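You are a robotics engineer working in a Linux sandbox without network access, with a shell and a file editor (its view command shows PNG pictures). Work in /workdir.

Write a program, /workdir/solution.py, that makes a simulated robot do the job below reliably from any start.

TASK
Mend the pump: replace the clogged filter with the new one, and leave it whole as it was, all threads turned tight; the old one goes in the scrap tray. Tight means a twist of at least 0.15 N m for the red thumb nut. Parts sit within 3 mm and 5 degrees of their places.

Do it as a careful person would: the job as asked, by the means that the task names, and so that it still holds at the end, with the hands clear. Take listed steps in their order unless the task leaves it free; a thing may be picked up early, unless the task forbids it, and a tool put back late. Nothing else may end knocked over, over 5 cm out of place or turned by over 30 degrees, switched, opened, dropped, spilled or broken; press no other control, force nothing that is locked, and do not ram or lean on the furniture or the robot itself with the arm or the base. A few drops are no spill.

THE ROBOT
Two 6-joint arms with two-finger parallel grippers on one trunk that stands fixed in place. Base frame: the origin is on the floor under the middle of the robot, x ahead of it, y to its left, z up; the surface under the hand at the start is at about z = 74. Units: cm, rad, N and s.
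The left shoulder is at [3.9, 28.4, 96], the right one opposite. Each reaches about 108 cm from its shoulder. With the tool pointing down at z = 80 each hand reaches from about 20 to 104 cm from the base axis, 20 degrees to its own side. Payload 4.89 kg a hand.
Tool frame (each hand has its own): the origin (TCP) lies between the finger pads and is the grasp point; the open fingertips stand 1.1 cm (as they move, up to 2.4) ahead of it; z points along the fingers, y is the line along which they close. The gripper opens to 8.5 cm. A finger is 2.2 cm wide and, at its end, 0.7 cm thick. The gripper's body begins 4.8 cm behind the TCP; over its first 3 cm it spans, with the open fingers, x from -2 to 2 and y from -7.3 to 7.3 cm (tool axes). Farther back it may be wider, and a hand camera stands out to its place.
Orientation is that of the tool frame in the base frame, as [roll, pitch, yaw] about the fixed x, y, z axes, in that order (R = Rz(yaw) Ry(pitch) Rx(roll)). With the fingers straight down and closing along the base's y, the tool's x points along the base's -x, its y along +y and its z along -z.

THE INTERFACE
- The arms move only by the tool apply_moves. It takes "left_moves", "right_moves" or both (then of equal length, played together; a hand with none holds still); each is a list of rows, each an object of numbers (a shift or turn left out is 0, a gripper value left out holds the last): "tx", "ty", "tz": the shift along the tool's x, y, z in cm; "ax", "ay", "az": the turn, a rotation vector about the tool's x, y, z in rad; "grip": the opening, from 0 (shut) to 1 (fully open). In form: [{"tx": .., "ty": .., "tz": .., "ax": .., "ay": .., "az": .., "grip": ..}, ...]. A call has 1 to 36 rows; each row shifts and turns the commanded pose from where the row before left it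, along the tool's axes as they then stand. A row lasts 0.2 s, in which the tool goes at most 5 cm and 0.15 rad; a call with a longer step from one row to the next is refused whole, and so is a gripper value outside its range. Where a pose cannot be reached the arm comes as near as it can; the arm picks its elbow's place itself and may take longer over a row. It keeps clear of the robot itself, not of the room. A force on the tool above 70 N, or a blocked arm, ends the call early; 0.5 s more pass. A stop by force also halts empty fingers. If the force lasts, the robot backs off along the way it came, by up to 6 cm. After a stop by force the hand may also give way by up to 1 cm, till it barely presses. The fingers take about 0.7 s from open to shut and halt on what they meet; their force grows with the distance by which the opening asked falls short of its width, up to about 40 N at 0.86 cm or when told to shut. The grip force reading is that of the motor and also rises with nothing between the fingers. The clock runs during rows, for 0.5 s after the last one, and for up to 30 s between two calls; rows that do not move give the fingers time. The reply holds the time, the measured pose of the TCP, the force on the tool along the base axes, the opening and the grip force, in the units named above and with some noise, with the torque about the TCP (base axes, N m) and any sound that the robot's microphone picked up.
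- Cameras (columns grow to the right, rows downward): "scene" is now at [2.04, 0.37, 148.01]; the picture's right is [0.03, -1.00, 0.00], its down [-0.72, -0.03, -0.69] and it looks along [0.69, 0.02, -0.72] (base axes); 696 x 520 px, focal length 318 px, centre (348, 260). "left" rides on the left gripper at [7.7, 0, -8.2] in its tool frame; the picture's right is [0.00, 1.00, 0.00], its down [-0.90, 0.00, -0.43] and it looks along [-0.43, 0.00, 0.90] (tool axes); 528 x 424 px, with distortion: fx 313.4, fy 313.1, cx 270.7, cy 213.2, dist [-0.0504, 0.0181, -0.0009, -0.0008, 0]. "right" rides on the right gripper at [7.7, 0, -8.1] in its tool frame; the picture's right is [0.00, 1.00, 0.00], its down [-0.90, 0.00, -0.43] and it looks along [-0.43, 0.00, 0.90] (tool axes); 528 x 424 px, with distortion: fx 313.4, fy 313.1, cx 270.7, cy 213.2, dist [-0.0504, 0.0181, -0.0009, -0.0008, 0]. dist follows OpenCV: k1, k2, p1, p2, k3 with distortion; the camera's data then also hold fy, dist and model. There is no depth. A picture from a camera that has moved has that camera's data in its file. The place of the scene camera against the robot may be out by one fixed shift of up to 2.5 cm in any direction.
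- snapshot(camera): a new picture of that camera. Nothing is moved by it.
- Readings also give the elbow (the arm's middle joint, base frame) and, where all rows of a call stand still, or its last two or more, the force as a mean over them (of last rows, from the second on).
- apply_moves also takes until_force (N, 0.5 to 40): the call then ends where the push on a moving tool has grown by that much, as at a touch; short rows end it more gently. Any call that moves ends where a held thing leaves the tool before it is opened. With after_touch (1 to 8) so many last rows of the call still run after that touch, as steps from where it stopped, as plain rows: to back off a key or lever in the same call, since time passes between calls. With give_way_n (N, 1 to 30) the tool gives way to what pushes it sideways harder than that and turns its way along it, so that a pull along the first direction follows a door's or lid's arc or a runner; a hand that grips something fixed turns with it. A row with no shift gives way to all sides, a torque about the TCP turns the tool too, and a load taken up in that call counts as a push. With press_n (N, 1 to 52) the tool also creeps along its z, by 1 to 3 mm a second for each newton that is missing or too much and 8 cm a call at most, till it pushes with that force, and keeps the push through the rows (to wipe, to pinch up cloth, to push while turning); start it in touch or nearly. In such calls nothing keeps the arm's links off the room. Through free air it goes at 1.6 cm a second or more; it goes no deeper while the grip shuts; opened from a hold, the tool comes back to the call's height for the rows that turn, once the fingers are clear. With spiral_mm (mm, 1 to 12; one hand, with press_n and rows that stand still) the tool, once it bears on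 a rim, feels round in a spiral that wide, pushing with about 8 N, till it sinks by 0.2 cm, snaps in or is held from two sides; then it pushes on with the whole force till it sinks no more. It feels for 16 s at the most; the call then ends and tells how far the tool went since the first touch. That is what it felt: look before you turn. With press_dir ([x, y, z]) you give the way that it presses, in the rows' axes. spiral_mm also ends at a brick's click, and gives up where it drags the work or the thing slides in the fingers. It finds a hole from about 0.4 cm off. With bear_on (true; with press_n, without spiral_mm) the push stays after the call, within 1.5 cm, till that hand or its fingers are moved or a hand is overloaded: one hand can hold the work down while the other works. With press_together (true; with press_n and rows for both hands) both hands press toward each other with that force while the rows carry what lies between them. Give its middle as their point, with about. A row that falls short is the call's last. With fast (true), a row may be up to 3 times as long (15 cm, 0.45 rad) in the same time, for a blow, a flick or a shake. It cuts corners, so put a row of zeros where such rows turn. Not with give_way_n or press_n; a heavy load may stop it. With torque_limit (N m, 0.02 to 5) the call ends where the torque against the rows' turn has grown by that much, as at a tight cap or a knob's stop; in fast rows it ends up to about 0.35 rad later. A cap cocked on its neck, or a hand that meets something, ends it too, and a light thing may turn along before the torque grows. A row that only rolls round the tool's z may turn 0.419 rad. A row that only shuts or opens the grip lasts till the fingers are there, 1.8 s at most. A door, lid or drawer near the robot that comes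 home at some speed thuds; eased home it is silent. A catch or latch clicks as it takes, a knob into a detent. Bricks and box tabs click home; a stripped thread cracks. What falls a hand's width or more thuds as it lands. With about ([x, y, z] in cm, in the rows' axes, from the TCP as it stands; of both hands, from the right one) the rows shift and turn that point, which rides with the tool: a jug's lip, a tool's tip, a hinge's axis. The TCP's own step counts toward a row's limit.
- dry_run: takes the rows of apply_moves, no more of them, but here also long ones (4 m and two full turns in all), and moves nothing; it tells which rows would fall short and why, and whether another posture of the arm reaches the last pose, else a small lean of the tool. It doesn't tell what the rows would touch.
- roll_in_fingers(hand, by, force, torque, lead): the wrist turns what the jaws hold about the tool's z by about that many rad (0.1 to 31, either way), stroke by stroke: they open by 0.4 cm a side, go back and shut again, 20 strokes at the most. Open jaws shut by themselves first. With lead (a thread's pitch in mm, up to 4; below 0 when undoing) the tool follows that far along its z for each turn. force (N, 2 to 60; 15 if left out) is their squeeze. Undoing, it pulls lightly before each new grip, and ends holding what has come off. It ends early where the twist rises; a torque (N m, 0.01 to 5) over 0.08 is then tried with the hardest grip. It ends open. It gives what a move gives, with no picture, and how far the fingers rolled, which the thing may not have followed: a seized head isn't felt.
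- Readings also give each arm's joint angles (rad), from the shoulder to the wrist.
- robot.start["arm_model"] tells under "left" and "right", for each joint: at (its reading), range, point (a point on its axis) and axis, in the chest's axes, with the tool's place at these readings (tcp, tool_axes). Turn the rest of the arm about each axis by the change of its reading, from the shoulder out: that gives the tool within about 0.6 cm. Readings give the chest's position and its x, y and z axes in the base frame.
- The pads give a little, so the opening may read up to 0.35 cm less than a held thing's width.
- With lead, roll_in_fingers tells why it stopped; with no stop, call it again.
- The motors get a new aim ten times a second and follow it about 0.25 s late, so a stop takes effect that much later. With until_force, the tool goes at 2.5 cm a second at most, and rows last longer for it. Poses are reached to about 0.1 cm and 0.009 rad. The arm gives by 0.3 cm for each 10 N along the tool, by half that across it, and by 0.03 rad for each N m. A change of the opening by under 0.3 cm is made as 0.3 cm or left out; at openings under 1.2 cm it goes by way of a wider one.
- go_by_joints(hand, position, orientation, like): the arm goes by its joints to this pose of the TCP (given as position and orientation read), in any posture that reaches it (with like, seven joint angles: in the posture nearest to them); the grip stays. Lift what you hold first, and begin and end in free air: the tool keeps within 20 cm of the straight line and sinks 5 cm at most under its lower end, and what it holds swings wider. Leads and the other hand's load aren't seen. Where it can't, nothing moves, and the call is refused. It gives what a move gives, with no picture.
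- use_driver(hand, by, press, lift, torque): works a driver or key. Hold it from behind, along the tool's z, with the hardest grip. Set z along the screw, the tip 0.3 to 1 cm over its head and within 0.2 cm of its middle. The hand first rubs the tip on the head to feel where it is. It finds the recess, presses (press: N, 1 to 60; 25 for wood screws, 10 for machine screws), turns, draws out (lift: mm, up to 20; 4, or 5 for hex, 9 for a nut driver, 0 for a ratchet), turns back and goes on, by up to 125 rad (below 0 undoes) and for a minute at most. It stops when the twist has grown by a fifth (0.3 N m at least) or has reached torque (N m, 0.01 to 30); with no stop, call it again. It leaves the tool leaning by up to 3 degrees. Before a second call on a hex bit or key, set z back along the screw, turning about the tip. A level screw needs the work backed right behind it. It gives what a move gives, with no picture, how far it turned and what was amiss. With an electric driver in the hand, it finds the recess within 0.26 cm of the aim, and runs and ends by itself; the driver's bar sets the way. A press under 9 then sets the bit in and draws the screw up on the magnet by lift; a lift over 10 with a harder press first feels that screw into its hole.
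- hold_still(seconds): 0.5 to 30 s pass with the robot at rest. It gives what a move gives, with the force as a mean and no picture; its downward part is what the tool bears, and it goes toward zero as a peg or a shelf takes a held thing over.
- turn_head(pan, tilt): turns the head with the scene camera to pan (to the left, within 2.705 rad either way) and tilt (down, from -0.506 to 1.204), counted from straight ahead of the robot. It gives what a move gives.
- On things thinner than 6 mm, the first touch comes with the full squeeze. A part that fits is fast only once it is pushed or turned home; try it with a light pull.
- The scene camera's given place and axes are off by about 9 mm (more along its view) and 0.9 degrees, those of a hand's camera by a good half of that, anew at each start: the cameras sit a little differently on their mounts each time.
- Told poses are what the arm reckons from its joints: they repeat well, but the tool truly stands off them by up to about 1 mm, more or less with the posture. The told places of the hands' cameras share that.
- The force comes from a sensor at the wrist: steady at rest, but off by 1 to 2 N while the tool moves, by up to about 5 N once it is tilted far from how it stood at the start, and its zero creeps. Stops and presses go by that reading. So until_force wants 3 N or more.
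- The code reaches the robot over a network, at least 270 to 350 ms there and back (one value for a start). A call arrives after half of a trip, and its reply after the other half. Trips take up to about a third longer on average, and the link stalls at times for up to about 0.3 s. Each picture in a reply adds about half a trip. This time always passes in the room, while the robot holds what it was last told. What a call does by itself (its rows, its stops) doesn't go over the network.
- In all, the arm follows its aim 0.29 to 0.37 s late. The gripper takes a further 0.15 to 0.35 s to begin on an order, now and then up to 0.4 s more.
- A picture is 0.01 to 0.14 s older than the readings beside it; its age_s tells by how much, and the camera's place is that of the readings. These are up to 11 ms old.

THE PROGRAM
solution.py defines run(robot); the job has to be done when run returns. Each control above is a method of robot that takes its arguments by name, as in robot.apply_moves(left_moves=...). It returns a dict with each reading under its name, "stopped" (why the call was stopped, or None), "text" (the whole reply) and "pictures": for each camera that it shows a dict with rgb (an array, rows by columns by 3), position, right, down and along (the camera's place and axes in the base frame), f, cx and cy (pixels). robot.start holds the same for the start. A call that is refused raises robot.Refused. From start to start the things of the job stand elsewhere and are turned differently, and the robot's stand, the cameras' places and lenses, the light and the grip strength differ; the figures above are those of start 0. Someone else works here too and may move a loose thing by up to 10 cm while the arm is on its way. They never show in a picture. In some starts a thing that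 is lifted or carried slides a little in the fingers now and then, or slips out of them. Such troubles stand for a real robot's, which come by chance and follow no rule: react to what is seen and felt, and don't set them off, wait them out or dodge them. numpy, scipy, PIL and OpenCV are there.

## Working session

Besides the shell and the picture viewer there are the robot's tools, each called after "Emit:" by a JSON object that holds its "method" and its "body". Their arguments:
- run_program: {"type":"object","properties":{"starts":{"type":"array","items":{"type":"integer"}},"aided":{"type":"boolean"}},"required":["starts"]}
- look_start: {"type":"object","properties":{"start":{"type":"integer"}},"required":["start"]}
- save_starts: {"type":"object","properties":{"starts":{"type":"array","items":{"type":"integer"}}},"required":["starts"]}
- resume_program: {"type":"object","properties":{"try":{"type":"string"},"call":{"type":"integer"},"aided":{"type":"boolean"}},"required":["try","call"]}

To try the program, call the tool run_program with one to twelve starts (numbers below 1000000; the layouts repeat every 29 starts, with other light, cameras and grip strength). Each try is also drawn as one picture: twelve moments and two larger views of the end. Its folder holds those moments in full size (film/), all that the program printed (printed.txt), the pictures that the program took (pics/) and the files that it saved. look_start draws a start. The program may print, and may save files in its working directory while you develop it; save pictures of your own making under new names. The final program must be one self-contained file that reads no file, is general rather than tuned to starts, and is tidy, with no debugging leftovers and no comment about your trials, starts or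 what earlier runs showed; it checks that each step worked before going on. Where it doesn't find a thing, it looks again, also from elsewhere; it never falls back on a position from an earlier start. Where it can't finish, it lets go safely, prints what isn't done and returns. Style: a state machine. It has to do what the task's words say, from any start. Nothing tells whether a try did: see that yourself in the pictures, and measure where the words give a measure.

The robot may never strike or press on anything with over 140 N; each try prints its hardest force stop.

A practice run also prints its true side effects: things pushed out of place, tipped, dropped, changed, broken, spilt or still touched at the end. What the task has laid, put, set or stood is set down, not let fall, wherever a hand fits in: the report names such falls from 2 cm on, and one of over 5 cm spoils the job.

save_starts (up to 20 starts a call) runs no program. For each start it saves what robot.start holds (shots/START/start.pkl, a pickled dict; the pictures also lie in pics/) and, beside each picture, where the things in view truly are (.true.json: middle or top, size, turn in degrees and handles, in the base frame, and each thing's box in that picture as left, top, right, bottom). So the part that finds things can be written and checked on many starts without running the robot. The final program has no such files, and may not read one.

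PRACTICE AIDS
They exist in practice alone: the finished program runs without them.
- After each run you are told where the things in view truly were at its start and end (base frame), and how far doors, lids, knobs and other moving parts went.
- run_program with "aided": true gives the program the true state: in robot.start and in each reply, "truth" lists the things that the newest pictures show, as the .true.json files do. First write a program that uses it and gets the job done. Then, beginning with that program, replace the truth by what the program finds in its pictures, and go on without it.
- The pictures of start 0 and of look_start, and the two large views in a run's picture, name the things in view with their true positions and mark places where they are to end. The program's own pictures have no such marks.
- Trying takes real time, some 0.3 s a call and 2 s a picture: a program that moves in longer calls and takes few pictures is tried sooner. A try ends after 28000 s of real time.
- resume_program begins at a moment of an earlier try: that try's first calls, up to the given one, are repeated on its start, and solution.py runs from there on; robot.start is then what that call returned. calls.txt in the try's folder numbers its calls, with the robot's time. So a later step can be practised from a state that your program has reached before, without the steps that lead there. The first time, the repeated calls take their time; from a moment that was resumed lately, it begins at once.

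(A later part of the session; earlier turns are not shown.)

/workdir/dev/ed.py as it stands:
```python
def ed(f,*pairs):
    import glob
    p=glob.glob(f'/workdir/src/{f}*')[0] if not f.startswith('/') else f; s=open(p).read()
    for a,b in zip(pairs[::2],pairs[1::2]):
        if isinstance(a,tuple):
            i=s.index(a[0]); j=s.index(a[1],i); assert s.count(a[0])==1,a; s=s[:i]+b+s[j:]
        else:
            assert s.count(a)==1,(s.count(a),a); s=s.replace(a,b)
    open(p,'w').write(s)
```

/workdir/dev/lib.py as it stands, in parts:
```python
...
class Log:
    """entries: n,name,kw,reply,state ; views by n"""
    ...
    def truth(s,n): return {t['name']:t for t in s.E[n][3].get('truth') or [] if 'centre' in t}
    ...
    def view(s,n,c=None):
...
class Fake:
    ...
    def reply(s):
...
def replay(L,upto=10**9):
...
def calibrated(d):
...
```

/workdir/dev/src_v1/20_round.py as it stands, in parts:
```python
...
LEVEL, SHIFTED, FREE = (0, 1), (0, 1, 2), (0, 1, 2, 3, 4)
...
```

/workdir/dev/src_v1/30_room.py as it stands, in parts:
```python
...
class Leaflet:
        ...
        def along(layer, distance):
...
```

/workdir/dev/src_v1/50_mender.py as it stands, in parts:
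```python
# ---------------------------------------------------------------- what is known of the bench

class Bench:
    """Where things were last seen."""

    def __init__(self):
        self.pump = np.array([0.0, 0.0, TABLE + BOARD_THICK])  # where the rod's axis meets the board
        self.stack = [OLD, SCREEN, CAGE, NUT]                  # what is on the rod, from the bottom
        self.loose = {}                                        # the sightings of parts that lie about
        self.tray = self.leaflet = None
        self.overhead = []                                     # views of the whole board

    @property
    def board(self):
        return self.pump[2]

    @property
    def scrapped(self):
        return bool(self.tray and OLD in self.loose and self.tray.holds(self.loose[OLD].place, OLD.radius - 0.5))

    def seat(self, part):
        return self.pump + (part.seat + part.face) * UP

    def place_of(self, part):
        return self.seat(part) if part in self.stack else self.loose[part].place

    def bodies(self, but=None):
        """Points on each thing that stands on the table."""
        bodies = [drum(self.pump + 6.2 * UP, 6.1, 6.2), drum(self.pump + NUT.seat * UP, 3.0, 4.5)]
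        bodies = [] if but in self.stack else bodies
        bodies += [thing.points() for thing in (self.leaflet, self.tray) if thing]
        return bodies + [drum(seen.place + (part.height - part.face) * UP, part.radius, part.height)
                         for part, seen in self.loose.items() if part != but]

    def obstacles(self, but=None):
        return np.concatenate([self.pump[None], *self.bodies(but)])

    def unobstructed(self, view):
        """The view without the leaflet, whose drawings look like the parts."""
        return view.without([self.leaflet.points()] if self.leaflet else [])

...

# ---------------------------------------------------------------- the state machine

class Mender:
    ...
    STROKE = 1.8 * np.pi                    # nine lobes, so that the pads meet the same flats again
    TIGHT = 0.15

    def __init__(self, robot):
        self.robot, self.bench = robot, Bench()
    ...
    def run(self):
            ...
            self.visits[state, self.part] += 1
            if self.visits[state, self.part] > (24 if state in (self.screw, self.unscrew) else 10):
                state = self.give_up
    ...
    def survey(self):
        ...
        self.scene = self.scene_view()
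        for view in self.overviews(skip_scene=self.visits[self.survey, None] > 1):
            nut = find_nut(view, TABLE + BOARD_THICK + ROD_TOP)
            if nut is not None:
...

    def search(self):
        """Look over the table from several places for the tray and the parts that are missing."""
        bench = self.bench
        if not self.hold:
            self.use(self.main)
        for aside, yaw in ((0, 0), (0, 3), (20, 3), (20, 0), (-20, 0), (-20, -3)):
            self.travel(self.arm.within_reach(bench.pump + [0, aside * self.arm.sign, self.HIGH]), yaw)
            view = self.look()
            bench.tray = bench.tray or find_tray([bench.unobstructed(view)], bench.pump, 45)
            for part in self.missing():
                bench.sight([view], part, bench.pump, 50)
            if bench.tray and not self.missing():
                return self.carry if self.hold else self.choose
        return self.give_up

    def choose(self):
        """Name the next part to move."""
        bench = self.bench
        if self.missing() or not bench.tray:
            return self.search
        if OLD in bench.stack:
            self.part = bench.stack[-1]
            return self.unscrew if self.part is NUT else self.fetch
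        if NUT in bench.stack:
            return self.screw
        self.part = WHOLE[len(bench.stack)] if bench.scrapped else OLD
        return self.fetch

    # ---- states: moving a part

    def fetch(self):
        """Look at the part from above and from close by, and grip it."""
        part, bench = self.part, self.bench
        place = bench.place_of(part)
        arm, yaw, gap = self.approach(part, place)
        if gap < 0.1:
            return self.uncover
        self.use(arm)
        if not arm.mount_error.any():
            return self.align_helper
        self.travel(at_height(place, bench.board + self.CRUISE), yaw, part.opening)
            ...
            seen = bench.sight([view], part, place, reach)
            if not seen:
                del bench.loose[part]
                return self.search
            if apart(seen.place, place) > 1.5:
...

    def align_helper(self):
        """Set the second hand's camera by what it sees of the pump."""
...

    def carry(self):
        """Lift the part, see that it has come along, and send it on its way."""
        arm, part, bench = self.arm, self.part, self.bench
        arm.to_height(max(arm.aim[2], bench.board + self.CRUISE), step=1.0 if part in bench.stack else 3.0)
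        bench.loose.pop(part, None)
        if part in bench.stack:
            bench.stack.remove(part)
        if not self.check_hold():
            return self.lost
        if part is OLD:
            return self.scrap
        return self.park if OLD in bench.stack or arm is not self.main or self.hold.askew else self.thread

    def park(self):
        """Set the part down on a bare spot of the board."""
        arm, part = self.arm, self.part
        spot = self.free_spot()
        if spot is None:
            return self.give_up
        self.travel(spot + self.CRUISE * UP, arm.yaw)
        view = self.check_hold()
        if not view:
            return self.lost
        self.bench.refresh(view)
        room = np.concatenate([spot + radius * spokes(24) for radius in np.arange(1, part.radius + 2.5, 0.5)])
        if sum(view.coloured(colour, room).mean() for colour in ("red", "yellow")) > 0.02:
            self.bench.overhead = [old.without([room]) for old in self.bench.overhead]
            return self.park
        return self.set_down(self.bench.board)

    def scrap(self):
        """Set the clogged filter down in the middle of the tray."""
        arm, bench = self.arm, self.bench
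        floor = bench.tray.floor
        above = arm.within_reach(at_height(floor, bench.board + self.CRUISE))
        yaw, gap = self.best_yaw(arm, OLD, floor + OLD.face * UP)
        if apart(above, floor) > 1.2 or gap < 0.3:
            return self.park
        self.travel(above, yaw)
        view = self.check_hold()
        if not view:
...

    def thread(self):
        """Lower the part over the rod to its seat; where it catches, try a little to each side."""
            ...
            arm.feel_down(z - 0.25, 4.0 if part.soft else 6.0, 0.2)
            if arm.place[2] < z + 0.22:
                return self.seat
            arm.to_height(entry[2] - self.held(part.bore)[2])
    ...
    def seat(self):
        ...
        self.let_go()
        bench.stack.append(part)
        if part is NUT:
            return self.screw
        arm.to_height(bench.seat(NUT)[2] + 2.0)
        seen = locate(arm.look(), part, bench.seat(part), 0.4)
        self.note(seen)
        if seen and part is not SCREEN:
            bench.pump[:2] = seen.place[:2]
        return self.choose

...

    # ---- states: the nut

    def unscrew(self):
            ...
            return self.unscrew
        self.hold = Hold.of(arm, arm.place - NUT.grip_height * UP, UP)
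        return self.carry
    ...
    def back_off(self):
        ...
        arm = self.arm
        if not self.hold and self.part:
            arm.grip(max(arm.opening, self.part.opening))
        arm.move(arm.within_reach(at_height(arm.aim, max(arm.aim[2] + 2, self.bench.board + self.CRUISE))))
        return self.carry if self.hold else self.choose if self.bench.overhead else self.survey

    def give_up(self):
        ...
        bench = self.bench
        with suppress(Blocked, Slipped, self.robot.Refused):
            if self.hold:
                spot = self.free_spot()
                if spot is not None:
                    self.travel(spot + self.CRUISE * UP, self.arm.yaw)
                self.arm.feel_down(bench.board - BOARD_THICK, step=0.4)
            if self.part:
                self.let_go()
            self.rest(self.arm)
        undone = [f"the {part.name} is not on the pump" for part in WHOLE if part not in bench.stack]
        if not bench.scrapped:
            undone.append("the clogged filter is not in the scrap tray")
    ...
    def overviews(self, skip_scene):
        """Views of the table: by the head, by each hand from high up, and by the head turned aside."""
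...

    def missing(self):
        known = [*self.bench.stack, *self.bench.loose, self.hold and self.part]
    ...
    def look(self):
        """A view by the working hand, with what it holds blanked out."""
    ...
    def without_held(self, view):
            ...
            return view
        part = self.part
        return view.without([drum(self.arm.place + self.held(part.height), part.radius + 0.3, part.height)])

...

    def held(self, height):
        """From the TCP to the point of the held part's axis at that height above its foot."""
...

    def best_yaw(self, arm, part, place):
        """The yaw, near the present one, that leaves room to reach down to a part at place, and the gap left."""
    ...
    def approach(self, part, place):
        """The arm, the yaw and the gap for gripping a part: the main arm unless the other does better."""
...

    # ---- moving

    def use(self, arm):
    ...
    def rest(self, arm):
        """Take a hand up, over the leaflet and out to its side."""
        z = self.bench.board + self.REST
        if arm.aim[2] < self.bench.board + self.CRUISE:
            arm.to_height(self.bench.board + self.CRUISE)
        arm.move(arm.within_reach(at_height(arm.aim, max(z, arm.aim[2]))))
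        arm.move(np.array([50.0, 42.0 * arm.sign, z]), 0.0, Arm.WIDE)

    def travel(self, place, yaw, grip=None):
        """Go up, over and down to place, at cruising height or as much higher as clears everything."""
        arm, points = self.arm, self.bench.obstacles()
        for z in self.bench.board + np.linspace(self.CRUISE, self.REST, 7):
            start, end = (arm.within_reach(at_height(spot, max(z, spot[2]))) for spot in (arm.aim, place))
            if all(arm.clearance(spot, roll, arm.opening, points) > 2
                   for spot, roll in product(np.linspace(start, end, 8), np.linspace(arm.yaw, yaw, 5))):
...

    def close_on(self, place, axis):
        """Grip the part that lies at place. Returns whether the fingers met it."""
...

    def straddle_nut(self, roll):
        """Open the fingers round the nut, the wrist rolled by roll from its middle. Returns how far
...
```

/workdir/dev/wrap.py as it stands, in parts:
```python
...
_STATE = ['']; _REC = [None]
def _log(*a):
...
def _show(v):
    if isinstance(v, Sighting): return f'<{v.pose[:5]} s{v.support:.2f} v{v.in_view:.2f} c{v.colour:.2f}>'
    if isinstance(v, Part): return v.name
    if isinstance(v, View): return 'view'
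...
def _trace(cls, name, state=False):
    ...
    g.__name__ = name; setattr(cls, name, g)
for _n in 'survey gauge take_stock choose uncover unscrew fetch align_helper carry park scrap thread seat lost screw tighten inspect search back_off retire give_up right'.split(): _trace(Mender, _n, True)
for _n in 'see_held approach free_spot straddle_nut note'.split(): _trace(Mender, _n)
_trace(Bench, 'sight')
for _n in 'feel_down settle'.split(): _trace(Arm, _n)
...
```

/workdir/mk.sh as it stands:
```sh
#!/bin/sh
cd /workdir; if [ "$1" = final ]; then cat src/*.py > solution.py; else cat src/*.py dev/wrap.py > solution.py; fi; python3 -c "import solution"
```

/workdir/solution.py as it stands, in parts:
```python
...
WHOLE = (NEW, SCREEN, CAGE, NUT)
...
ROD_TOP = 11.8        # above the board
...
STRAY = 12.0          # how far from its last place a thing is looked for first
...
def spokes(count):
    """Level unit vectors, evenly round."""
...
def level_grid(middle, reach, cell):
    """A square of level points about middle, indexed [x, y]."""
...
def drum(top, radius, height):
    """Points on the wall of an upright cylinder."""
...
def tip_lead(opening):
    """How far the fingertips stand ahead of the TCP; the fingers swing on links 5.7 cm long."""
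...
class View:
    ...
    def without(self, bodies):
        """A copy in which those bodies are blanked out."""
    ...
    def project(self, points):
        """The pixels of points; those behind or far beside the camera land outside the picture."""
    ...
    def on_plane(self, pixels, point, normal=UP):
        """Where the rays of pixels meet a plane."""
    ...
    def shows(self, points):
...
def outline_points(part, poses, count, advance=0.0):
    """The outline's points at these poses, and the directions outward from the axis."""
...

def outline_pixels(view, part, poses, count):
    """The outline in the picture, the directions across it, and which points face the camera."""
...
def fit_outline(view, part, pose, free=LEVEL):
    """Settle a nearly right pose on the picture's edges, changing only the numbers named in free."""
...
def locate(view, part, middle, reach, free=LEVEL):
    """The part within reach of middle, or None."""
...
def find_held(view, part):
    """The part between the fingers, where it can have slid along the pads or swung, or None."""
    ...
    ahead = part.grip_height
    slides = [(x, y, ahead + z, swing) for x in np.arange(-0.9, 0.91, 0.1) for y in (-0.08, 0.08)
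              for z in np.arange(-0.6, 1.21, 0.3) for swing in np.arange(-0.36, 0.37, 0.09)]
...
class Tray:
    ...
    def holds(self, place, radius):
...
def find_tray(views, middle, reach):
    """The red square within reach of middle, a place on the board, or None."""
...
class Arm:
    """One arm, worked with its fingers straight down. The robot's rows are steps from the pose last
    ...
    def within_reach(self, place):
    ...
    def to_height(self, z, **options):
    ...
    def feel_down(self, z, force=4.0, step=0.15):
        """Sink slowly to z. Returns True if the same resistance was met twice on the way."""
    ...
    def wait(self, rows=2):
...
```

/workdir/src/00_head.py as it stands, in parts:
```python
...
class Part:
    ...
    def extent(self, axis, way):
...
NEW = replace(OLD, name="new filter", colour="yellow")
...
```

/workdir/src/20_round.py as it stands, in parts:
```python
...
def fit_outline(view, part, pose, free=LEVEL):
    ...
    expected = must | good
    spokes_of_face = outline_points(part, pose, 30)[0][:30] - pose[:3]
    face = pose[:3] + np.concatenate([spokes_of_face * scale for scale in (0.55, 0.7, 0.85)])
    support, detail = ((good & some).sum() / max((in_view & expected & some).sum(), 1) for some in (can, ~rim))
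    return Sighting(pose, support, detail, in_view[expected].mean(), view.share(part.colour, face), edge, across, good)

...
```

```bash
cd /workdir && python3 - <<'E'
import sys; sys.path.insert(0,'dev')
from ed import ed
ed('40',
('    """One arm, worked with','    UPPER_ARM'),
'''    """One arm, worked with its closing line level. The robot's rows are steps from the pose last
    commanded, so that pose (aim, aim_axes) is kept here beside the measured one (place, axes)."""
''',
'''    WIDE = 8.5
''','''    TILTS = (-0.7, 1.2)   # how far the hand can tilt at the table before its camera or its body touches
    WIDE = 8.5
''',
'''        self.aim, self.aim_axes = self.place, self.axes

    def note''','''        self.aim, self.aim_axes, self.tilt = self.place, self.axes, 0.0

    def note''',
'''_opening"]
''','''_opening"]
        self.grip_force = reply[f"{self.side}_gripper_force"]
''',
('        heading = self.heading(self.aim)\n','    def within_reach'),
'''        heading, (x, y, _) = self.heading(self.aim), self.aim_axes[:, 1]
        return heading + wrapped(np.arctan2(-x, y) - heading)

    def wrist(self, place, axes):
        """The wrist's three joints, from the tool inward."""
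        top = place - self.WRIST_UP * axes[:, 2]
        left = turned(self.heading(top) * UP)[:, 1]
        back = top + self.WRIST_BACK * unit(np.cross(left, axes[:, 2]))
        return top, back, back + self.sign * self.WRIST_ASIDE * left

    def slack(self, place, axes=DOWN):
        """By how much the arm could stretch farther, short of a straight elbow."""
        return self.UPPER_ARM + self.FOREARM - 0.6 - np.linalg.norm(self.wrist(place, axes)[2] - self.base)

''',
('    def clearance','        span, along'),
'''    def clearance(self, place, axes, opening, points):
        """The gap that hand, camera, wrist and forearm leave to points and to the table in that pose."""
        if self.slack(place, axes) < 0:
            return -100.0
        top, back, inner = self.wrist(place, axes)
''',
('        elbow = self.base','        for one, other'),
'''        bend = np.sqrt(self.UPPER_ARM ** 2 - near ** 2)
        elbow = self.base + near * along + bend * unit(UP - along[2] * along)
        limbs = [(place + axes @ [0, -5.3, -6.8], place + axes @ [0, 5.3, -6.8], 2.3),
                 (place + axes @ [3, 0, -12], place + axes @ [8.2, 0, -9.3], 3.3),
                 (place + axes @ [0, 0, -10], top, 4.2), (top, back, 5.5), (back, inner, 5.5), (inner, elbow, 5.0)]
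        gaps, local = [3 * (min(back[2], top[2]) - 6.5 - TABLE - BOARD_THICK)], (points - place) @ axes
''',
('    def follow','            self.note(self.robot.apply'),
'''    def follow(self, poses, grips=(), **limits):
        """Go through poses and grips, one a row. Returns False if one of the limits ended the move early."""
        for first in range(0, len(poses), self.ROWS):
            start, rows = self.aim, []
            place, axes = self.aim, self.aim_axes
            for next_place, next_axes in poses[first:first + self.ROWS]:
                step = [*(next_place - place) @ axes, *Rotation.from_matrix(axes.T @ next_axes).as_rotvec()]
                rows.append(dict(zip(("tx", "ty", "tz", "ax", "ay", "az"), np.round(step, 6).tolist())))
                place, axes = next_place, next_axes
            for row, grip in zip(rows, grips[first:]):
                row["grip"] = float(np.clip(grip / self.WIDE, 0, 1))
''',
('    def move(','    def to_height'),
'''    def move(self, place, yaw=None, grip=None, step=4.0, tilt=None, **limits):
        """Go straight to place, step cm a row, and roll the wrist to yaw as far as it will go."""
        start, start_yaw, heading = self.aim, self.yaw, self.heading(place)
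        tilt = self.tilt = self.tilt if tilt is None else tilt
        turn = np.clip(start_yaw if yaw is None else yaw, heading - self.ROLL, heading + self.ROLL) - start_yaw
        lean = Rotation.from_matrix(self.aim_axes @ tool_axes(start_yaw, tilt).T).as_rotvec()
        count = int(np.ceil(max(np.linalg.norm(place - start) / step, np.linalg.norm(lean) / 0.1, 1)))
        on_the_way = np.sign(turn) * min(abs(turn), 0.145 * count - np.linalg.norm(lean))
        poses = [(start + share * (place - start),
                  turned((1 - share) * lean) @ tool_axes(start_yaw + share * on_the_way, tilt))
                 for share in np.arange(1, count + 1) / count]
        rolls = np.linspace(on_the_way, turn, int(np.ceil(abs(turn - on_the_way) / (0.14 if tilt else 0.41))) + 1)
        poses += [(place, tool_axes(start_yaw + roll, tilt)) for roll in rolls[1:]]
        return self.follow(poses, [grip] if grip else [], **limits)

''',
('    def grip(','    def look'),
'''    def grip(self, *openings):
        self.follow([(self.aim, self.aim_axes)] * len(openings), openings)

''')
ed('00','def unit(vector)','''def wrapped(angle, period=2 * np.pi):
    return (angle + period / 2) % period - period / 2


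def unit(vector)''')
E
cat > dev/t10.py <<'E'
exec(open('/workdir/dev/lib.py').read())
# is a part on its seat? present vs absent
from multiprocessing import Pool
import collections
def one(d):
    L=calibrated(d); out=[]; T={}
    pump=at_height(L.T['strainer cage']['centre'],74.85)
    for n,c,st,r in L.snaps:
        T.update(L.truth(n))
        if c=='scene' or not st.startswith(('fetch','seat','carry','search','lost')): continue
        v=L.view(n)
        if apart(v.tool[0],pump)>1 or r[c+'_gripper_force']>1: continue
        on=[p for p,k in ((OLD,'clogged filter'),(NEW,'new filter'),(SCREEN,'metal screen'),(CAGE,'strainer cage'),(NUT,'red thumb nut')) if k not in T or apart(T[k]['centre'],pump)<.5]
        top=on[-1] if on else None
        for part,lab in ((top,'present'),({OLD:SCREEN,NEW:SCREEN,SCREEN:CAGE,CAGE:NUT,None:OLD}.get(top),'absent')):
            if part:
                F=[f for rise in (0,1.3) for f in lying_fits(v,part,pump+(part.seat+part.face+rise)*UP,.6,free=FREE) if f.sure]; f=max(F,key=lambda f:f.merit,default=None)
                out.append((part.name+' '+lab,f and f'{f.support:.2f}/{f.detail:.1f}/{f.place[2]-74.85-part.seat-part.face:.1f}'))
    return out
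if __name__=='__main__':
    D=collections.defaultdict(list)
    for o in sum(Pool(2).map(one,sum([sorted(glob.glob(f'/workdir/runs/{a}')) for a in sys.argv[1:]],[])),[]): D[o[0]].append(o[1])
    for k,v in sorted(D.items()): print(k,v.count(None),'None;',*sorted(filter(None,v),reverse='absent' in k)[:6])
E
python3 dev/t10.py '013*'
```

```text
clogged filter absent 23 None;
clogged filter present 0 None; 0.86/0.7/1.1 0.87/0.3/0.3 0.87/0.4/0.2 0.88/0.6/0.2 0.90/0.4/0.1 0.90/0.4/0.2
metal screen absent 32 None; 0.84/0.6/-0.3 0.84/0.5/-0.4 0.82/0.5/0.9 0.66/0.4/-0.3
metal screen present 0 None; 0.65/0.4/0.1 0.73/0.5/0.2 0.80/0.7/0.0 0.81/0.7/0.0 0.83/0.7/0.1 0.83/0.8/-0.2
new filter present 0 None; 0.85/0.7/1.4 0.87/0.5/0.4 0.89/0.5/0.3 0.89/0.5/0.4 0.90/0.3/0.2 0.90/0.5/0.4
strainer cage absent 2 None; 0.75/0.8/-0.3 0.74/0.6/0.1 0.73/0.8/-0.0 0.70/0.8/-0.3 0.70/0.5/0.0 0.68/0.8/0.0
strainer cage present 0 None; 0.87/0.8/0.3 0.89/0.5/0.2 0.91/0.7/0.3 0.91/0.8/0.2 0.91/0.9/-0.1 0.91/0.9/0.0
thumb nut absent 13 None;
```

```bash
cd /workdir && sed -i 's/for rise in (0,1.3) for f in lying_fits(v,part,pump+(part.seat+part.face+rise)\*UP,.6,free=FREE) if f.sure\]/for f in lying_fits(v,part,pump+(part.seat+part.face)*UP,.3) if f.sure and apart(f.place,pump)<.35]/; s/\/{f.place\[2\]-74.85-part.seat-part.face:.1f}/\/{v.tool[0][2]:.0f}/' dev/t10.py && python3 dev/t10.py '013*' '012*' 2>&1 | tail -9
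```

```text
clogged filter absent 23 None;
clogged filter present 0 None; 0.81/0.6/87 0.87/0.3/105 0.87/0.4/105 0.89/0.3/105 0.89/0.3/92 0.90/0.3/92
metal screen absent 35 None; 0.87/0.6/92 0.86/0.6/92 0.85/0.7/87 0.85/0.6/92 0.85/0.6/92 0.85/0.6/92
metal screen present 0 None; 0.73/0.6/89 0.77/0.7/89 0.80/0.7/88 0.81/0.6/89 0.82/0.7/89 0.83/0.8/88
new filter present 0 None; 0.87/0.5/105 0.88/0.4/105 0.88/0.5/105 0.88/0.5/105 0.89/0.3/89 0.89/0.5/105
strainer cage absent 3 None; 0.74/0.9/88 0.74/0.8/89 0.72/0.9/89 0.72/0.9/89 0.72/0.4/88 0.70/0.7/89
strainer cage present 0 None; 0.79/0.8/88 0.79/0.8/89 0.81/0.8/88 0.81/0.8/88 0.83/0.8/88 0.83/0.8/89
thumb nut absent 21 None;
```

```bash
cd /workdir && python3 - <<'E'
import sys; sys.path.insert(0,'dev')
s=open('src/50_mender.py').read()
i=s.index('# ---------------------------------------------------------------- the state machine')
open('src/50_mender.py','w').write(s[i:])
open('src/45_bench.py','w').write('''# ---------------------------------------------------------------- what is known of the bench

class Bench:
    """Where things were last seen."""

    def __init__(self):
        self.pump = np.array([0.0, 0.0, TABLE + BOARD_THICK])  # where the rod's axis meets the board
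        self.stack = [OLD, SCREEN, CAGE, NUT]                  # what is on the rod, from the bottom
        self.loose = {}                                        # the poses of parts that lie about
        self.fallen = set()                                    # parts not yet set down since they fell
        self.tray = self.leaflet = None
        self.overhead = []                                     # views of the whole board

    @property
    def board(self):
        return self.pump[2]

    def in_tray(self, part):
        return bool(self.tray and part in self.loose and self.tray.holds(self.loose[part][:3], part.radius - 0.5))

    def seat(self, part):
        return self.pump + (part.seat + part.face) * UP

    def pose_of(self, part):
        return poses_of(self.seat(part), UP)[0] if part in self.stack else self.loose[part]

    def bodies(self, but=None):
        """Points on the pump and on each part that lies about."""
        bodies = [drum(self.pump + 6.2 * UP, 6.1, 6.2), drum(self.pump + ROD_TOP * UP, 3.0, 5.6)]
        bodies = [] if but in self.stack else bodies
        for part, pose in self.loose.items():
            points = outline_points(part, pose, 30)[0]
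            bodies += [np.concatenate([points, (points[:30] + points[30:60]) / 2])] if part != but else []
        return bodies

    def obstacles(self, but=None):
        things = [thing.points() for thing in (self.leaflet, self.tray) if thing]
        return np.concatenate([self.pump[None], *things, *self.bodies(but)])

    def unobstructed(self, view):
        """The view without the leaflet, whose drawings look like the parts."""
        return view.without([self.leaflet.points()] if self.leaflet else [])

    def candidates(self, view, part, near, reach, tilts):
        """Fits of a part that lies in the tray, on the board, aslant on the board's edge or on the table."""
        for floor, tilt in product((self.board, self.board - BOARD_THICK), tilts):
            rise = part.extent(np.array([np.sin(tilt), 0, np.cos(tilt)]), -UP)
            for seen in lying_fits(view, part, at_height(near, floor + rise), reach, tilt):
                around = seen.place + (part.radius + 1.2) * spokes(36)
                board, same = (view.share(colour, around) for colour in ("teal", part.colour))
                if self.tray and self.tray.holds(seen.place, 1.0):
                    place = view.on_plane(view.project(seen.place), self.tray.floor + rise * UP)[0]
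                    seen = fit_outline(view, part, [*place, *seen.pose[3:]])
                elif (board < 0.1 if floor == self.board else board > 0.45) or same > 0.3 + board and part is not OLD:
                    continue
                elif board < 0.9 and seen.in_view > 0.8:
                    aslant = fit_outline(view, part, seen.pose, FREE)
                    seen = aslant if aslant.axis @ seen.axis < 0.995 and aslant.support > seen.support + 0.08 else seen
                yield seen

    def sightings(self, view, part, near, reach, tilts=(0.0,)):
        """The likely fits of a loose part within reach of near."""
        taken = [self.pump] + [pose for other, pose in self.loose.items() if other != part]
        return [seen for seen in self.candidates(self.unobstructed(view), part, near, reach, tilts)
                if seen.sure and seen.merit > 0.85 and min(apart(seen.place, place) for place in taken) > 2.5]

    def sight(self, views, part, near, reach):
        """Look for a loose part within reach of near, and note its pose. Returns whether it was seen."""
        tilts, reach = ((0.0, *part.falls), min(reach, 5.0)) if part in self.fallen else ((0.0,), reach)
        found = [seen for view in views for seen in self.sightings(view, part, near, reach, tilts)]
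        if found:
            self.loose[part] = max(found, key=lambda seen: seen.merit).pose
        return bool(found)

    def leads(self, view, part):
        """Places in a wide view that deserve a closer look: the part's outline, or a patch of its colour."""
        fits = sorted(self.sightings(view, part, self.pump, 50), key=lambda seen: -seen.merit)
        view, cell = self.unobstructed(view).without(self.bodies()), 0.25
        grid = level_grid(self.pump + part.height / 2 * UP, 60, cell)
        coloured = view.coloured(part.colour, grid)
        distance = np.linalg.norm(level_grid(np.zeros(3), 2 * part.radius, cell), axis=-1) / part.radius
        inside, around = (cv2.filter2D(coloured, -1, band.astype(np.float32) / band.sum())
                          for band in (distance < 0.9, abs(distance - 1.75) < 0.25))
        score, patches = inside - 1.5 * around, []
        while score.max() > 0.3 and len(patches) < 3:
            patches.append(grid[np.unravel_index(score.argmax(), score.shape)])
            score[np.linalg.norm(grid - patches[-1], axis=-1) < 6] = 0
        return [seen.place for seen in fits[:3]] + patches

    def has_moved(self, view, part):
        """Whether the view shows that a loose part is no longer at its place."""
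        face = face_points(part, self.loose[part])
        return view.shows(face).all() and view.share(part.colour, face) < 0.6

    def refresh(self, view, but=None):
        """Follow loose parts that someone has moved."""
        for part, pose in list(self.loose.items()):
            if part != but and self.has_moved(self.unobstructed(view), part):
                self.sight([view], part, pose[:3], STRAY)

    def free_spots(self, radius):
        """Places on the bare board with room for the fingers round a part, the nearest to the pump first."""
        cell = 1.0
        grid = level_grid(self.pump, 30, cell)
        bare = np.max([view.coloured("teal", grid) for view in self.overhead], axis=0)
        disc = (np.linalg.norm(level_grid(np.zeros(3), radius + 2, cell), axis=-1) <= radius + 2).astype(np.float32)
        spots = grid[cv2.filter2D(bare, -1, disc / disc.sum(), borderType=cv2.BORDER_CONSTANT) > 0.97]
        spots = spots[cKDTree(self.obstacles()[:, :2]).query(spots[:, :2])[0] > radius + 3]
        return spots[np.argsort(np.linalg.norm(spots - self.pump, axis=1))]


# ---------------------------------------------------------------- taking and holding parts

@dataclass
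class Grasp:
    """A way to take a part. One that has fallen over is taken across its rim."""
    part: Part
    upright: bool
    yaw: float
    tilt: float = 0.0
    aside: float = 0.0    # how far the fingers stand off its middle, along the tool's x
    gap: float = 0.0      # what the arm leaves to other things
    merit: float = -np.inf

    @property
    def width(self):
        return self.part.width if self.upright else max(self.part.width, 2 * self.part.radius)

    @property
    def opening(self):
        return opening_for(self.width)

    @property
    def axes(self):
        return tool_axes(self.yaw, self.tilt)

    def place(self, pose):
        """Of the TCP in the grip, for the part in that pose."""
        part, place, axis = self.part, pose[:3] + self.aside * self.axes[:, 0], unit(pose[3:6])
        if self.upright:
            return place + part.grip_height * UP
        tips = place - part.face / 2 * axis + 0.9 * self.axes[:, 2]
        tips[2] = max(tips[2], place[2] - part.extent(axis, -UP) + 0.3 + 1.1 * abs(np.sin(self.tilt)))
        return tips - tip_lead(self.width - part.soft * part.squeeze) * self.axes[:, 2]

    def hover(self, pose):
        """Of the TCP, with the open fingertips straight down and a centimetre over the part."""
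        part, axis = self.part, unit(pose[3:6])
        middle = pose[:3] + self.aside * self.axes[:, 0] - (not self.upright) * part.face / 2 * axis
        return at_height(middle, pose[2] + part.extent(axis, UP) + 1.0 + tip_lead(self.opening))


@dataclass
class Hold:
    """How a part sits in the fingers: its place and its axis in the tool's frame."""
    place: np.ndarray
    axis: np.ndarray

    @classmethod
    def of(cls, arm, pose):
        centred = np.array([1, 0, 1])  # along y the fingers centre and right it
        return cls((pose[:3] - arm.place) @ arm.axes * centred, unit(pose[3:6] @ arm.axes * centred))

    @property
    def swing(self):
        """The tilt of the tool at which the part stands upright."""
        return np.arctan2(self.axis[0], -self.axis[2])

    @property
    def askew(self):
        return abs(self.place[0]) > 0.6 or abs(self.swing) > 0.12


def way_down(part, swing):
    """The tilt of the tool that sets a held part down as nearly upright as can be, and the part's tilt then."""
    if abs(swing) < 0.3:
        return 0.0, 0.0
    middle, period = np.mean(Arm.TILTS), 2 * max(part.falls)
    for lie in (0.0, *part.falls):
        wanted = middle + min(wrapped(swing - middle + np.array([-lie, lie]), period), key=abs)
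        tilt = float(np.clip(wanted, *Arm.TILTS))
        if abs(wanted - tilt) < (1.3 if part.face < 1 else 0.45):  # from so far off it tips the right way
            break
    return tilt, lie


def room_for(arm, place, yaw, tilt, opening, points):
    """The gap that the arm leaves to points when it tilts above place and comes down to it."""
    steps = [(0, tilt), (2, tilt), (6, tilt)] + ([(6, tilt / 2), (6, 0), (14, tilt)] if tilt else [])
    return min(arm.clearance(place + rise * UP, tool_axes(yaw, lean), opening, points) for rise, lean in steps)


def yaws_for(arm, place, count):
    """The present yaw and others that the wrist can take at place, the nearest first."""
    yaws = arm.heading(place) + np.linspace(-1, 1, count) * (Arm.ROLL - 0.1)
    return sorted([np.clip(arm.yaw, yaws[0], yaws[-1]), *yaws], key=lambda yaw: abs(yaw - arm.yaw))


def best_grasp(arm, part, pose, points, asides=(0.0,)):
    """The grasp that leaves room to points, rights a fallen part the most and turns the wrist the least."""
    axis, heading = unit(pose[3:6]), arm.heading(pose[:3])
    upright, yaws = axis[2] > 0.8, yaws_for(arm, pose[:3], 37)
    if abs(axis[2]) < 0.8:
        yaws = heading + wrapped(np.arctan2(axis[1], axis[0]) - heading + np.array([0, np.pi]))
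    best = Grasp(part, upright, arm.yaw)
    for yaw, tilt, aside in product(yaws, (0.0,) if upright else (-0.7, -0.35, 0.0, 0.6, 1.2), asides):
        grasp = Grasp(part, upright, np.clip(yaw, heading - Arm.ROLL, heading + Arm.ROLL), tilt, aside)
        grasp.gap = room_for(arm, grasp.place(pose), grasp.yaw, tilt, grasp.opening, points) - abs(tilt)
        x, _, z = axis @ grasp.axes
        end_tilt, lie = (0.0, 0.0) if upright else way_down(part, np.arctan2(x, -z))
        awkward = 0.1 * abs(yaw - arm.yaw) + 0.5 * max(abs(yaw - heading) - 2.4, 0)
        grasp.merit = (10 * min(grasp.gap, 0.5) + min(grasp.gap, 3.0) - 3 * abs(aside) - awkward
                       - 2 * lie - abs(end_tilt) - 0.5 * abs(tilt))
        best = max(best, grasp, key=lambda option: (option.gap > 0.1, option.merit))
    return best


''')
from ed import ed
ed('20','''    spokes_of_face = outline_points(part, pose, 30)[0][:30] - pose[:3]
    face = pose[:3] + np.concatenate([spokes_of_face * scale for scale in (0.55, 0.7, 0.85)])
''','''    colour = view.share(part.colour, face_points(part, pose))
''','view.share(part.colour, face), edge','colour, edge',
'def outline_pixels','''def face_points(part, pose):
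    rim = outline_points(part, pose, 30)[0][:30] - pose[:3]
    return pose[:3] + np.concatenate([rim * scale for scale in (0.55, 0.7, 0.85)])


def outline_pixels''',
('    slides = [(x, y','    normals'),
'''    slides = np.array(list(product(np.arange(-0.9, 0.91, 0.1), (-0.08, 0.08), ahead + np.arange(-1.2, 1.21, 0.3),
                                   np.arange(-0.36, 0.37, 0.09))))
''')
ed('50',
'(24 if state in (self.screw, self.unscrew) else 10)','self.PATIENCE',
'''    TIGHT = 0.15
''','''    TIGHT = 0.15
    PATIENCE = 24                           # how often a state may be entered for one part
''',
'''        for view in self.overviews(skip_scene=self.visits[self.survey, None] > 1):
''','''        attempt = self.visits[self.survey, None]
        for view in self.overviews(skip_scene=attempt > 1) if attempt < 5 else ():
''',
('    def search(self)','    def align_helper'),
'''    def search(self):
        """Look over the table from several places for the tray or a missing part, and closely at what may be it."""
        bench, tried = self.bench, []
        part = next(iter(self.missing()), None) if bench.tray else None
        if not self.hold:
            self.use(self.main)
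        for view in self.lookouts():
            if not part:
                bench.tray = find_tray([bench.unobstructed(view)], bench.pump, 45)
                if bench.tray:
                    return self.carry if self.hold else self.choose
                continue
            for lead in bench.leads(view, part):
                if all(apart(lead, other) > 2.5 for other in tried):
                    tried.append(lead)
                    if self.look_closely(part, lead):
                        return self.choose
        return self.choose if part and self.look_closely(part, bench.tray.floor) else self.give_up

    def choose(self):
        """Name the next part to move. What fell into its place is taken up again and set down."""
        bench = self.bench
        if self.missing() or not bench.tray:
            return self.search
        if OLD in bench.stack or bench.fallen.intersection(bench.stack) - {NUT}:
            self.part = bench.stack[-1]
            return self.unscrew if self.part is NUT else self.fetch
        if NUT in bench.stack:
            return self.screw
        self.part = WHOLE[len(bench.stack)] if bench.in_tray(OLD) and OLD not in bench.fallen else OLD
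        return self.fetch

    # ---- states: moving a part

    def fetch(self):
        """Look at the part from above and from close by, and grip it."""
        part, bench = self.part, self.bench
        pose = bench.pose_of(part)
        arm, grasp = self.approach(part, pose)
        if grasp.gap < 0.1:
            return self.hemmed_in
        self.use(arm)
        if not arm.mount_error.any():
            return self.align_helper
        self.travel(at_height(grasp.hover(pose), bench.board + self.CRUISE), grasp.yaw, grasp.opening)
        for reach in () if part in bench.stack else (STRAY, 1.0):
            view = arm.look()
            bench.refresh(view, but=part)
            if not bench.sight([view], part, pose[:3], reach) and (reach == STRAY or bench.has_moved(view, part)):
                return self.look_again
            change = (bench.loose[part] - pose)[:6] * [1, 1, 0.3, 5, 5, 5]
            if np.linalg.norm(change) > np.clip(grasp.gap / 2, 0.3, 1.5) + 0.1 * self.visits[self.fetch, part]:
                return self.fetch
            pose = bench.loose[part]
            arm.move(grasp.hover(pose))
        place = grasp.place(pose)
        if part in bench.stack or grasp.tilt:
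            arm.move(at_height(place, grasp.hover(pose)[2] + 2 * abs(grasp.tilt)), tilt=grasp.tilt)
        if arm.feel_down(place[2], step=0.4):
            if arm.place[2] > place[2] + 0.6:
                return self.back_off
            arm.to_height(arm.aim[2] + 0.4)
        if not self.close_on(grasp.width):
            if part in bench.fallen and part in bench.stack:
                bench.stack.remove(part)
            return self.back_off
        self.hold = Hold.of(arm, pose)
        if grasp.aside:
            arm.move(arm.aim + np.sign(grasp.aside) * (part.radius + 2) * grasp.axes[:, 0] + 0.1 * UP, step=0.4)
        return self.carry

    def look_again(self):
        """The part is not where it was: look round that place before searching everywhere."""
        place = self.bench.loose.pop(self.part)[:3]
        return self.fetch if self.look_closely(self.part, place, turn=1.5) else self.search

    def hemmed_in(self):
        """There seems to be no room for the fingers round the part."""
        bench = self.bench
        if self.part is OLD and bench.in_tray(OLD):
            bench.fallen.discard(OLD)
            return self.choose
        return self.look_again if self.part in bench.loose and self.visits[self.hemmed_in, self.part] < 4 else self.give_up

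''',
('    def carry(self)','    def thread'),
'''    def carry(self):
        """Lift the part, see that it has come along, and send it on its way."""
        arm, part, bench = self.arm, self.part, self.bench
        self.rise(arm, step=1.0 if part in bench.stack else 2.5)
        bench.loose.pop(part, None)
        if part in bench.stack:
            bench.stack.remove(part)
        if not self.check_hold():
            return self.lost
        if part is OLD and abs(self.hold.swing) < 0.45:
            return self.scrap if bench.tray else self.search
        return self.park if OLD in bench.stack or arm is not self.main or self.hold.askew else self.thread

    def park(self):
        """Set the part down on a bare spot of the board; with the hand tilted, if that rights it."""
        arm, part, bench = self.arm, self.part, self.bench
        tilt, _ = way_down(part, self.hold.swing)
        spot, yaw = self.free_spot(tilt)
        if spot is None:
            return self.give_up
        self.travel(spot + self.CRUISE * UP, yaw)
        view = self.check_hold()
        if not view:
            return self.lost
        bench.refresh(view)
        room = np.concatenate([spot + radius * spokes(24) for radius in np.arange(1, part.radius + 2.5, 0.5)])
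        if (sum(view.coloured(colour, room).mean() for colour in ("red", "yellow")) > 0.02
                or any(apart(spot, pose) < part.radius + other.radius + 1 for other, pose in bench.loose.items())):
            bench.overhead = [old.without([room]) for old in bench.overhead]
            return self.park
        if tilt or self.hold.askew:
            middle = tool_axes(yaw, tilt) @ (self.hold.place - part.face / 2 * self.hold.axis)
            arm.move(at_height(spot - middle, bench.board + 10), tilt=tilt)
        return self.set_down(bench.board)

    def scrap(self):
        """Set the clogged filter down in the middle of the tray."""
        arm, bench = self.arm, self.bench
        floor = bench.tray.floor
        above = arm.within_reach(at_height(floor, bench.board + self.CRUISE))
        grasp = best_grasp(arm, OLD, poses_of(at_height(above, floor[2] + OLD.face), UP)[0], bench.obstacles())
        if apart(above, floor) > 1.2 or grasp.gap < 0.3:
            return self.park
        self.travel(above, grasp.yaw)
        view = self.check_hold()
        if not view:
            return self.lost
        bench.tray = find_tray([bench.unobstructed(view)], at_height(floor, bench.board), STRAY)
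        if not bench.tray:
            return self.search
        return self.set_down(floor[2]) if apart(bench.tray.floor, floor) < 1.0 else self.scrap

''',
'''            if arm.place[2] < z + 0.22:
''','''            if arm.place[2] < z + 0.22 and self.pinched():
''',
('        bench.stack.append(part)\n        if part is NUT:\n            return self.screw','    # ---- states: the nut'),
'''        bench.fallen.discard(part)
        if part is not NUT:
            arm.to_height(bench.seat(NUT)[2] + 2.0)
            seen = locate(arm.look(), part, bench.seat(part), 0.4)
            if not seen:
                return self.lost
            if part is not SCREEN and apart(seen.place, bench.pump) < 0.3:
                bench.pump[:2] = seen.place[:2]
        bench.stack.append(part)
        return self.choose

    def lost(self):
        """The part is not in the fingers: see whether it is on the rod, else search for it."""
        arm, part, bench = self.arm, self.part, self.bench
        self.hold = None
        bench.fallen.add(part)
        self.travel(bench.pump + self.CRUISE * UP, arm.yaw, Arm.WIDE)
        view = arm.look()
        if any(locate(view, part, bench.seat(part) + rise * UP, 0.6, FREE) for rise in (0, 0.6, 1.3)):
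            bench.stack.append(part)
        return self.choose

''',
'Hold.of(arm, arm.place - NUT.grip_height * UP, UP)','Hold.of(arm, np.append(arm.place - NUT.grip_height * UP, UP))',
('        if not self.hold and self.part:','        return self.carry if self.hold else self.choose if'),
'''        with suppress(Blocked, Slipped, self.robot.Refused):
            if not self.hold and arm.grip_force > 1:
                self.let_go()
            self.rise(arm)
''',
('            if self.hold:\n                spot = self','        undone = ['),
'''            if self.hold:
                spot, yaw = self.free_spot(0.0)
                if spot is not None:
                    self.travel(spot + self.CRUISE * UP, yaw)
                self.arm.feel_down(bench.board - BOARD_THICK, step=0.4)
        with suppress(Blocked, Slipped, self.robot.Refused):
            self.let_go()
            self.rest(self.arm)
''','if not bench.scrapped:','if not bench.in_tray(OLD):',
'''    def missing(self):''','''    def lookouts(self):
        """Views of the table by the working hand, from high above the pump and to each side of it."""
        arm = self.arm
        for aside, yaw in ((0, 2.1), (0, 0), (0, -2.1), (22, -2.1), (22, 0), (22, 2.1), (-22, 2.1), (-22, 0), (-22, -2.1)):
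            place = arm.within_reach(self.bench.pump + [0, aside * arm.sign, self.HIGH])
            self.travel(place, yaw, None if self.hold else Arm.WIDE)
            yield self.look()

    def look_closely(self, part, place, turn=0.0):
        """Look for a part from as low over place as there is room, the wrist turned by about turn."""
        arm, bench, points = self.arm, self.bench, self.bench.obstacles()
        yaws = sorted(yaws_for(arm, place, 9), key=lambda yaw: abs(abs(yaw - arm.yaw) - turn))
        for height, yaw in product((self.CRUISE, self.HIGH), yaws):
            above = arm.within_reach(at_height(place, bench.board + height))
            if apart(above, arm.base) > 30 and room_for(arm, above, yaw, 0.0, Arm.WIDE, points) > 2:
                self.travel(above, yaw, Arm.WIDE)
                return bench.sight([arm.look()], part, place, STRAY)
        return False

    def missing(self):''',
('        part = self.part\n        return view.without([drum','    def held('),
'''        pose = poses_of(self.arm.place + self.held(self.part.face), self.arm.axes @ self.hold.axis)[0]
        return view.without([outline_points(replace(self.part, radius=self.part.radius + 0.3), pose, 30)[0]])

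    def check_hold(self):
        """Note whether the part has slid in the fingers. Returns the view, or None if the part is gone."""
        if not self.pinched():
            return None
        arm, part, view = self.arm, self.part, self.arm.look()
        if part.soft:
            part = replace(part, squash=tuple(arm.axes[:, 1] * (1 - arm.opening / part.width)))
        seen = abs(self.hold.swing) < 0.45 and abs(self.hold.place[0]) < 1 and find_held(view, part)
        if seen:
            shift, sight_line = seen.place - arm.place - self.held(part.face), unit(seen.place - view.place)
            if np.linalg.norm(np.cross(shift, sight_line)) > 0.16 or abs(shift @ sight_line) > 0.9 or seen.tilt > 0.12:
                self.hold = Hold.of(arm, seen.pose)
        return self.without_held(view)

    def pinched(self):
        """Whether the fingers bear on something. A soft part's slight force is read twice if need be."""
        if 0.2 < self.arm.grip_force < 1.0:
            self.arm.wait()
        return self.arm.grip_force >= 1.0

''',
('    def best_yaw','    # ---- moving\n'),
'''    def approach(self, part, pose):
        """The arm and the grasp for a part: the main arm unless the other does better. A part that lies
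        partly under something is taken off its middle."""
        bench, choices = self.bench, []
        for asides in ([0.0], np.outer([-1, 1], [0.3, 0.45, 0.6, 0.75]).ravel() * part.width / 2):
            for arm in self.arms:
                grasp = best_grasp(arm, part, pose, bench.obstacles(but=part), asides)
                merit = (min(grasp.gap, 0.8) if grasp.upright else grasp.merit / 10) + 0.3 * (arm is self.main)
                if part is OLD and arm.slack(at_height(bench.tray.floor, bench.board + self.CRUISE)) < 0.5:
                    merit -= 0.6
                choices.append(((grasp.gap > 0.1, merit), (arm, grasp)))
            (feasible, _), best = max(choices, key=lambda choice: choice[0])
            if feasible or part in bench.stack:
                break
        return best

    def free_spot(self, tilt):
        """The nearest place on the board, and the yaw, at which the held part can be set down with the
        hand so tilted and be taken up again."""
        arm, part, points = self.arm, self.part, self.bench.obstacles()
        for spot in self.bench.free_spots(part.radius + 2 * bool(tilt))[::3 if tilt else 1]:
            if min(one.slack(spot + self.CRUISE * UP) for one in (self.arms if part is OLD else (arm, self.main))) > 1:
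                for yaw in yaws_for(arm, spot, 9):
                    if room_for(arm, spot + 2.7 * UP, yaw, tilt, opening_for(2 * part.radius), points) > 2.5:
                        return spot, yaw
        return None, None

''',
'''        if arm.aim[2] < self.bench.board + self.CRUISE:
            arm.to_height(self.bench.board + self.CRUISE)
''','''        self.rise(arm)
''',
'''    def travel(''','''    def rise(self, arm, step=4.0):
        """Take a hand straight up to cruising height, and point it down."""
        z = self.bench.board + self.CRUISE
        if arm.tilt:
            arm.to_height(max(arm.aim[2], self.bench.board + 10), step=step)
        if arm.tilt or arm.aim[2] < z - 0.1:
            arm.move(arm.within_reach(at_height(arm.aim, max(z, arm.aim[2]))), step=step, tilt=0.0)

    def travel(''',
'''        arm, points = self.arm, self.bench.obstacles()
        for z in''','''        arm, points = self.arm, self.bench.obstacles()
        self.rise(arm)
        for z in''',
'arm.clearance(spot, roll, arm.opening','arm.clearance(spot, tool_axes(roll), arm.opening',
('    def close_on','    def straddle_nut'),
'''    def close_on(self, width):
        """Grip the part. Returns whether the fingers have come to rest on it; on a soft one they may
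        spring to and fro for a while, which the robot takes for a slip."""
        arm, part = self.arm, self.part
        asked = width - part.squeeze
        if not part.soft:
            arm.grip(asked)
            return self.pinched() and arm.opening < width + 0.4
        with suppress(Slipped):
            arm.grip(*np.linspace(width + 0.25, asked, 5))
        steady = 0
        for _ in range(10):
            steady += 1
            try:
                arm.grip(asked, asked)
            except Slipped:
                steady = 0
            steady *= abs(arm.opening - asked) < 0.3 and 1 <= arm.grip_force < 7
            if steady == 2:
                return True
        return False

    def let_go(self):
        arm, self.hold = self.arm, None
        with suppress(Slipped):
            arm.grip(opening_for(max(arm.opening, self.part.width if self.part else 0)))

    def set_down(self, floor):
        """Lower the held part till it stands, let go, and see where it lies. Returns the next state."""
        arm, part, bench = self.arm, self.part, self.bench
        z = floor + part.extent(arm.axes @ self.hold.axis, -UP) - self.held(part.face)[2]
        arm.to_height(z + 3.0, step=3.0)
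        if not arm.feel_down(z - 2.0, step=0.3) or arm.place[2] > z + 2.0 or not self.pinched():
            return self.back_off
        place = arm.place + self.held(part.face)
        self.let_go()
        self.rise(arm)
        if not bench.sight([arm.look()], part, place, 5.0):
            bench.fallen.add(part)
        elif unit(bench.loose[part][3:6])[2] > 0.8:
            bench.fallen.discard(part)
        return self.choose

''',
'        self.note(seen)\n        if not seen:\n            return None\n        self.nut_seat','        if not seen:\n            return None\n        self.nut_seat')
ed('/workdir/dev/wrap.py',"choose uncover unscrew","choose look_again hemmed_in unscrew","'see_held approach free_spot straddle_nut note'","'approach free_spot straddle_nut close_on look_closely'",
"_trace(Bench, 'sight')","""_trace(Bench, 'sightings'); _trace(Bench, 'leads')
def _tracef(name):
    f = globals()[name]
    def g(*a, **k):
        r = f(*a, **k)
        if not _STATE[0].startswith('gauge'): _log('  ', name, '->', _show(r), *([(r.place - a[0].tool[0]) @ a[0].tool[1] - [0, 0, a[1].grip_height]] if r and name == 'find_held' else []))
        return r
    globals()[name] = g
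_tracef('find_held'); _tracef('locate')""",
"return f'<{v.pose[:5]} s{v.support:.2f} v","return f'<{v.pose[:3]}{\"\" if v.tilt == 0 else v.axis} s{v.support:.2f} d{v.detail:.1f} v",
"    if isinstance(v, Part)","    if isinstance(v, Grasp): return f'grasp yaw{v.yaw:.2f} tilt{v.tilt} aside{v.aside:.1f} gap{v.gap:.1f}'\n    if isinstance(v, Part)")
E
./mk.sh; python3 -m pyflakes solution.py 2>&1 | head
```

```text
python3.13: No module named pyflakes
```

```bash
cd /workdir && cat > dev/lint.py <<'E'
import ast,builtins,glob,re
s=''.join(open(f).read() for f in sorted(glob.glob('/workdir/src/*.py'))); t=ast.parse(s)
st=set(dir(builtins)); ld=set(); at=set(); ad=set()
for n in ast.walk(t):
    if isinstance(n,ast.Name): (ld if isinstance(n.ctx,ast.Load) else st).add(n.id)
    elif isinstance(n,(ast.FunctionDef,ast.ClassDef)): st.add(n.name)
    elif isinstance(n,ast.arg): st.add(n.arg)
    elif isinstance(n,ast.alias): st.add(n.asname or n.name)
    elif isinstance(n,ast.Attribute):
        if isinstance(n.ctx,ast.Store): st.add(n.attr)
        else:
            at.add(n.attr)
            if re.search(r'(^|\.)(self|arm|bench|part|grasp|hold|seen|view|[A-Z]{3,}|Arm)$',ast.unparse(n.value)): ad.add(n.attr)
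print('undefined',ld-st,ad-st); print('unused',st-set(dir(builtins))-ld-at)
print('long',[i+1 for i,l in enumerate(s.split('\n')) if len(l)>120], 'lines',s.count('\n'))
E
python3 dev/lint.py
cat > /tmp/a.py <<'E'
exec(open('/workdir/dev/lib.py').read())
L=Log('013_start1'); m=replay(L,24); b=m.bench; print(b.pump,b.loose,b.tray)
b.fallen.add(SCREEN)
for n,c,st,r in L.snaps:
    if st.startswith('search') and n<105:
        t=time.time(); print(n,L.truth(n).get('metal screen',{}).get('centre'),np.round(b.leads(L.view(n),SCREEN),1).tolist(),round(time.time()-t,1))
        if 'metal screen' in L.truth(n):
            p=np.array(L.truth(n)['metal screen']['centre']); print([(s.pose[:6].round(2),round(s.support,2),round(s.detail,2)) for s in b.sightings(L.view(n),SCREEN,p,5,(0,np.pi))])
t=time.time(); a,g=m.approach(NEW,b.loose[NEW]); print(a.side,g.yaw,g.gap,time.time()-t)
t=time.time(); a,g=m.approach(SCREEN,np.array([*p,0,0,-1,0])); print(a.side,g.yaw,g.tilt,g.gap,time.time()-t)
m.part=SCREEN; t=time.time(); print(m.free_spot(1.2),time.time()-t)
E
python3 /tmp/a.py 2>&1 | cut -c1-400
```

```text
undefined set() set()
unused {'maximum_filter', '__init__', '_'}
long [1190, 1421] lines 1607
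[70.559 -7.025 74.905] {Part(name='new filter', colour='yellow', radius=2.35, face=2.2, height=2.2, seat=7.0, rings=((0.37, 2.03),), under=((0.37, 0.17),), lobes=0.0, width=4.75, squeeze=1.1, tips=0.45, bore=0.0, falls=(1.5707963267948966,), soft=True, squash=(0.0, 0.0, 0.0)): array([ 68.446, -26.601,  77.105,   0.   ,   0.   ,   1.   ,   0.   ])} Tray(floor=array([64.259, 13.675, 75.305]), yaw=np
99 None [[105.8, -27.0, 75.5], [105.3, 9.7, 75.5], [95.1, -46.5, 75.5]] 1.9
101 [52.9, -37.5, 74.6] [[79.6, -15.3, 75.5], [53.3, -37.3, 75.5], [77.6, -35.5, 75.5]] 0.7
[(array([ 53.31, -37.36,  75.01,  -0.  ,  -0.  ,  -1.  ]), np.float64(0.99), np.float64(1.0))]
right -2.3015986039074376 6.438924054517565 0.1739790439605713
right -1.9041038629863993 1.2 3.115839659873215 1.8409357070922852
(None, None) 0.33745884895324707
```

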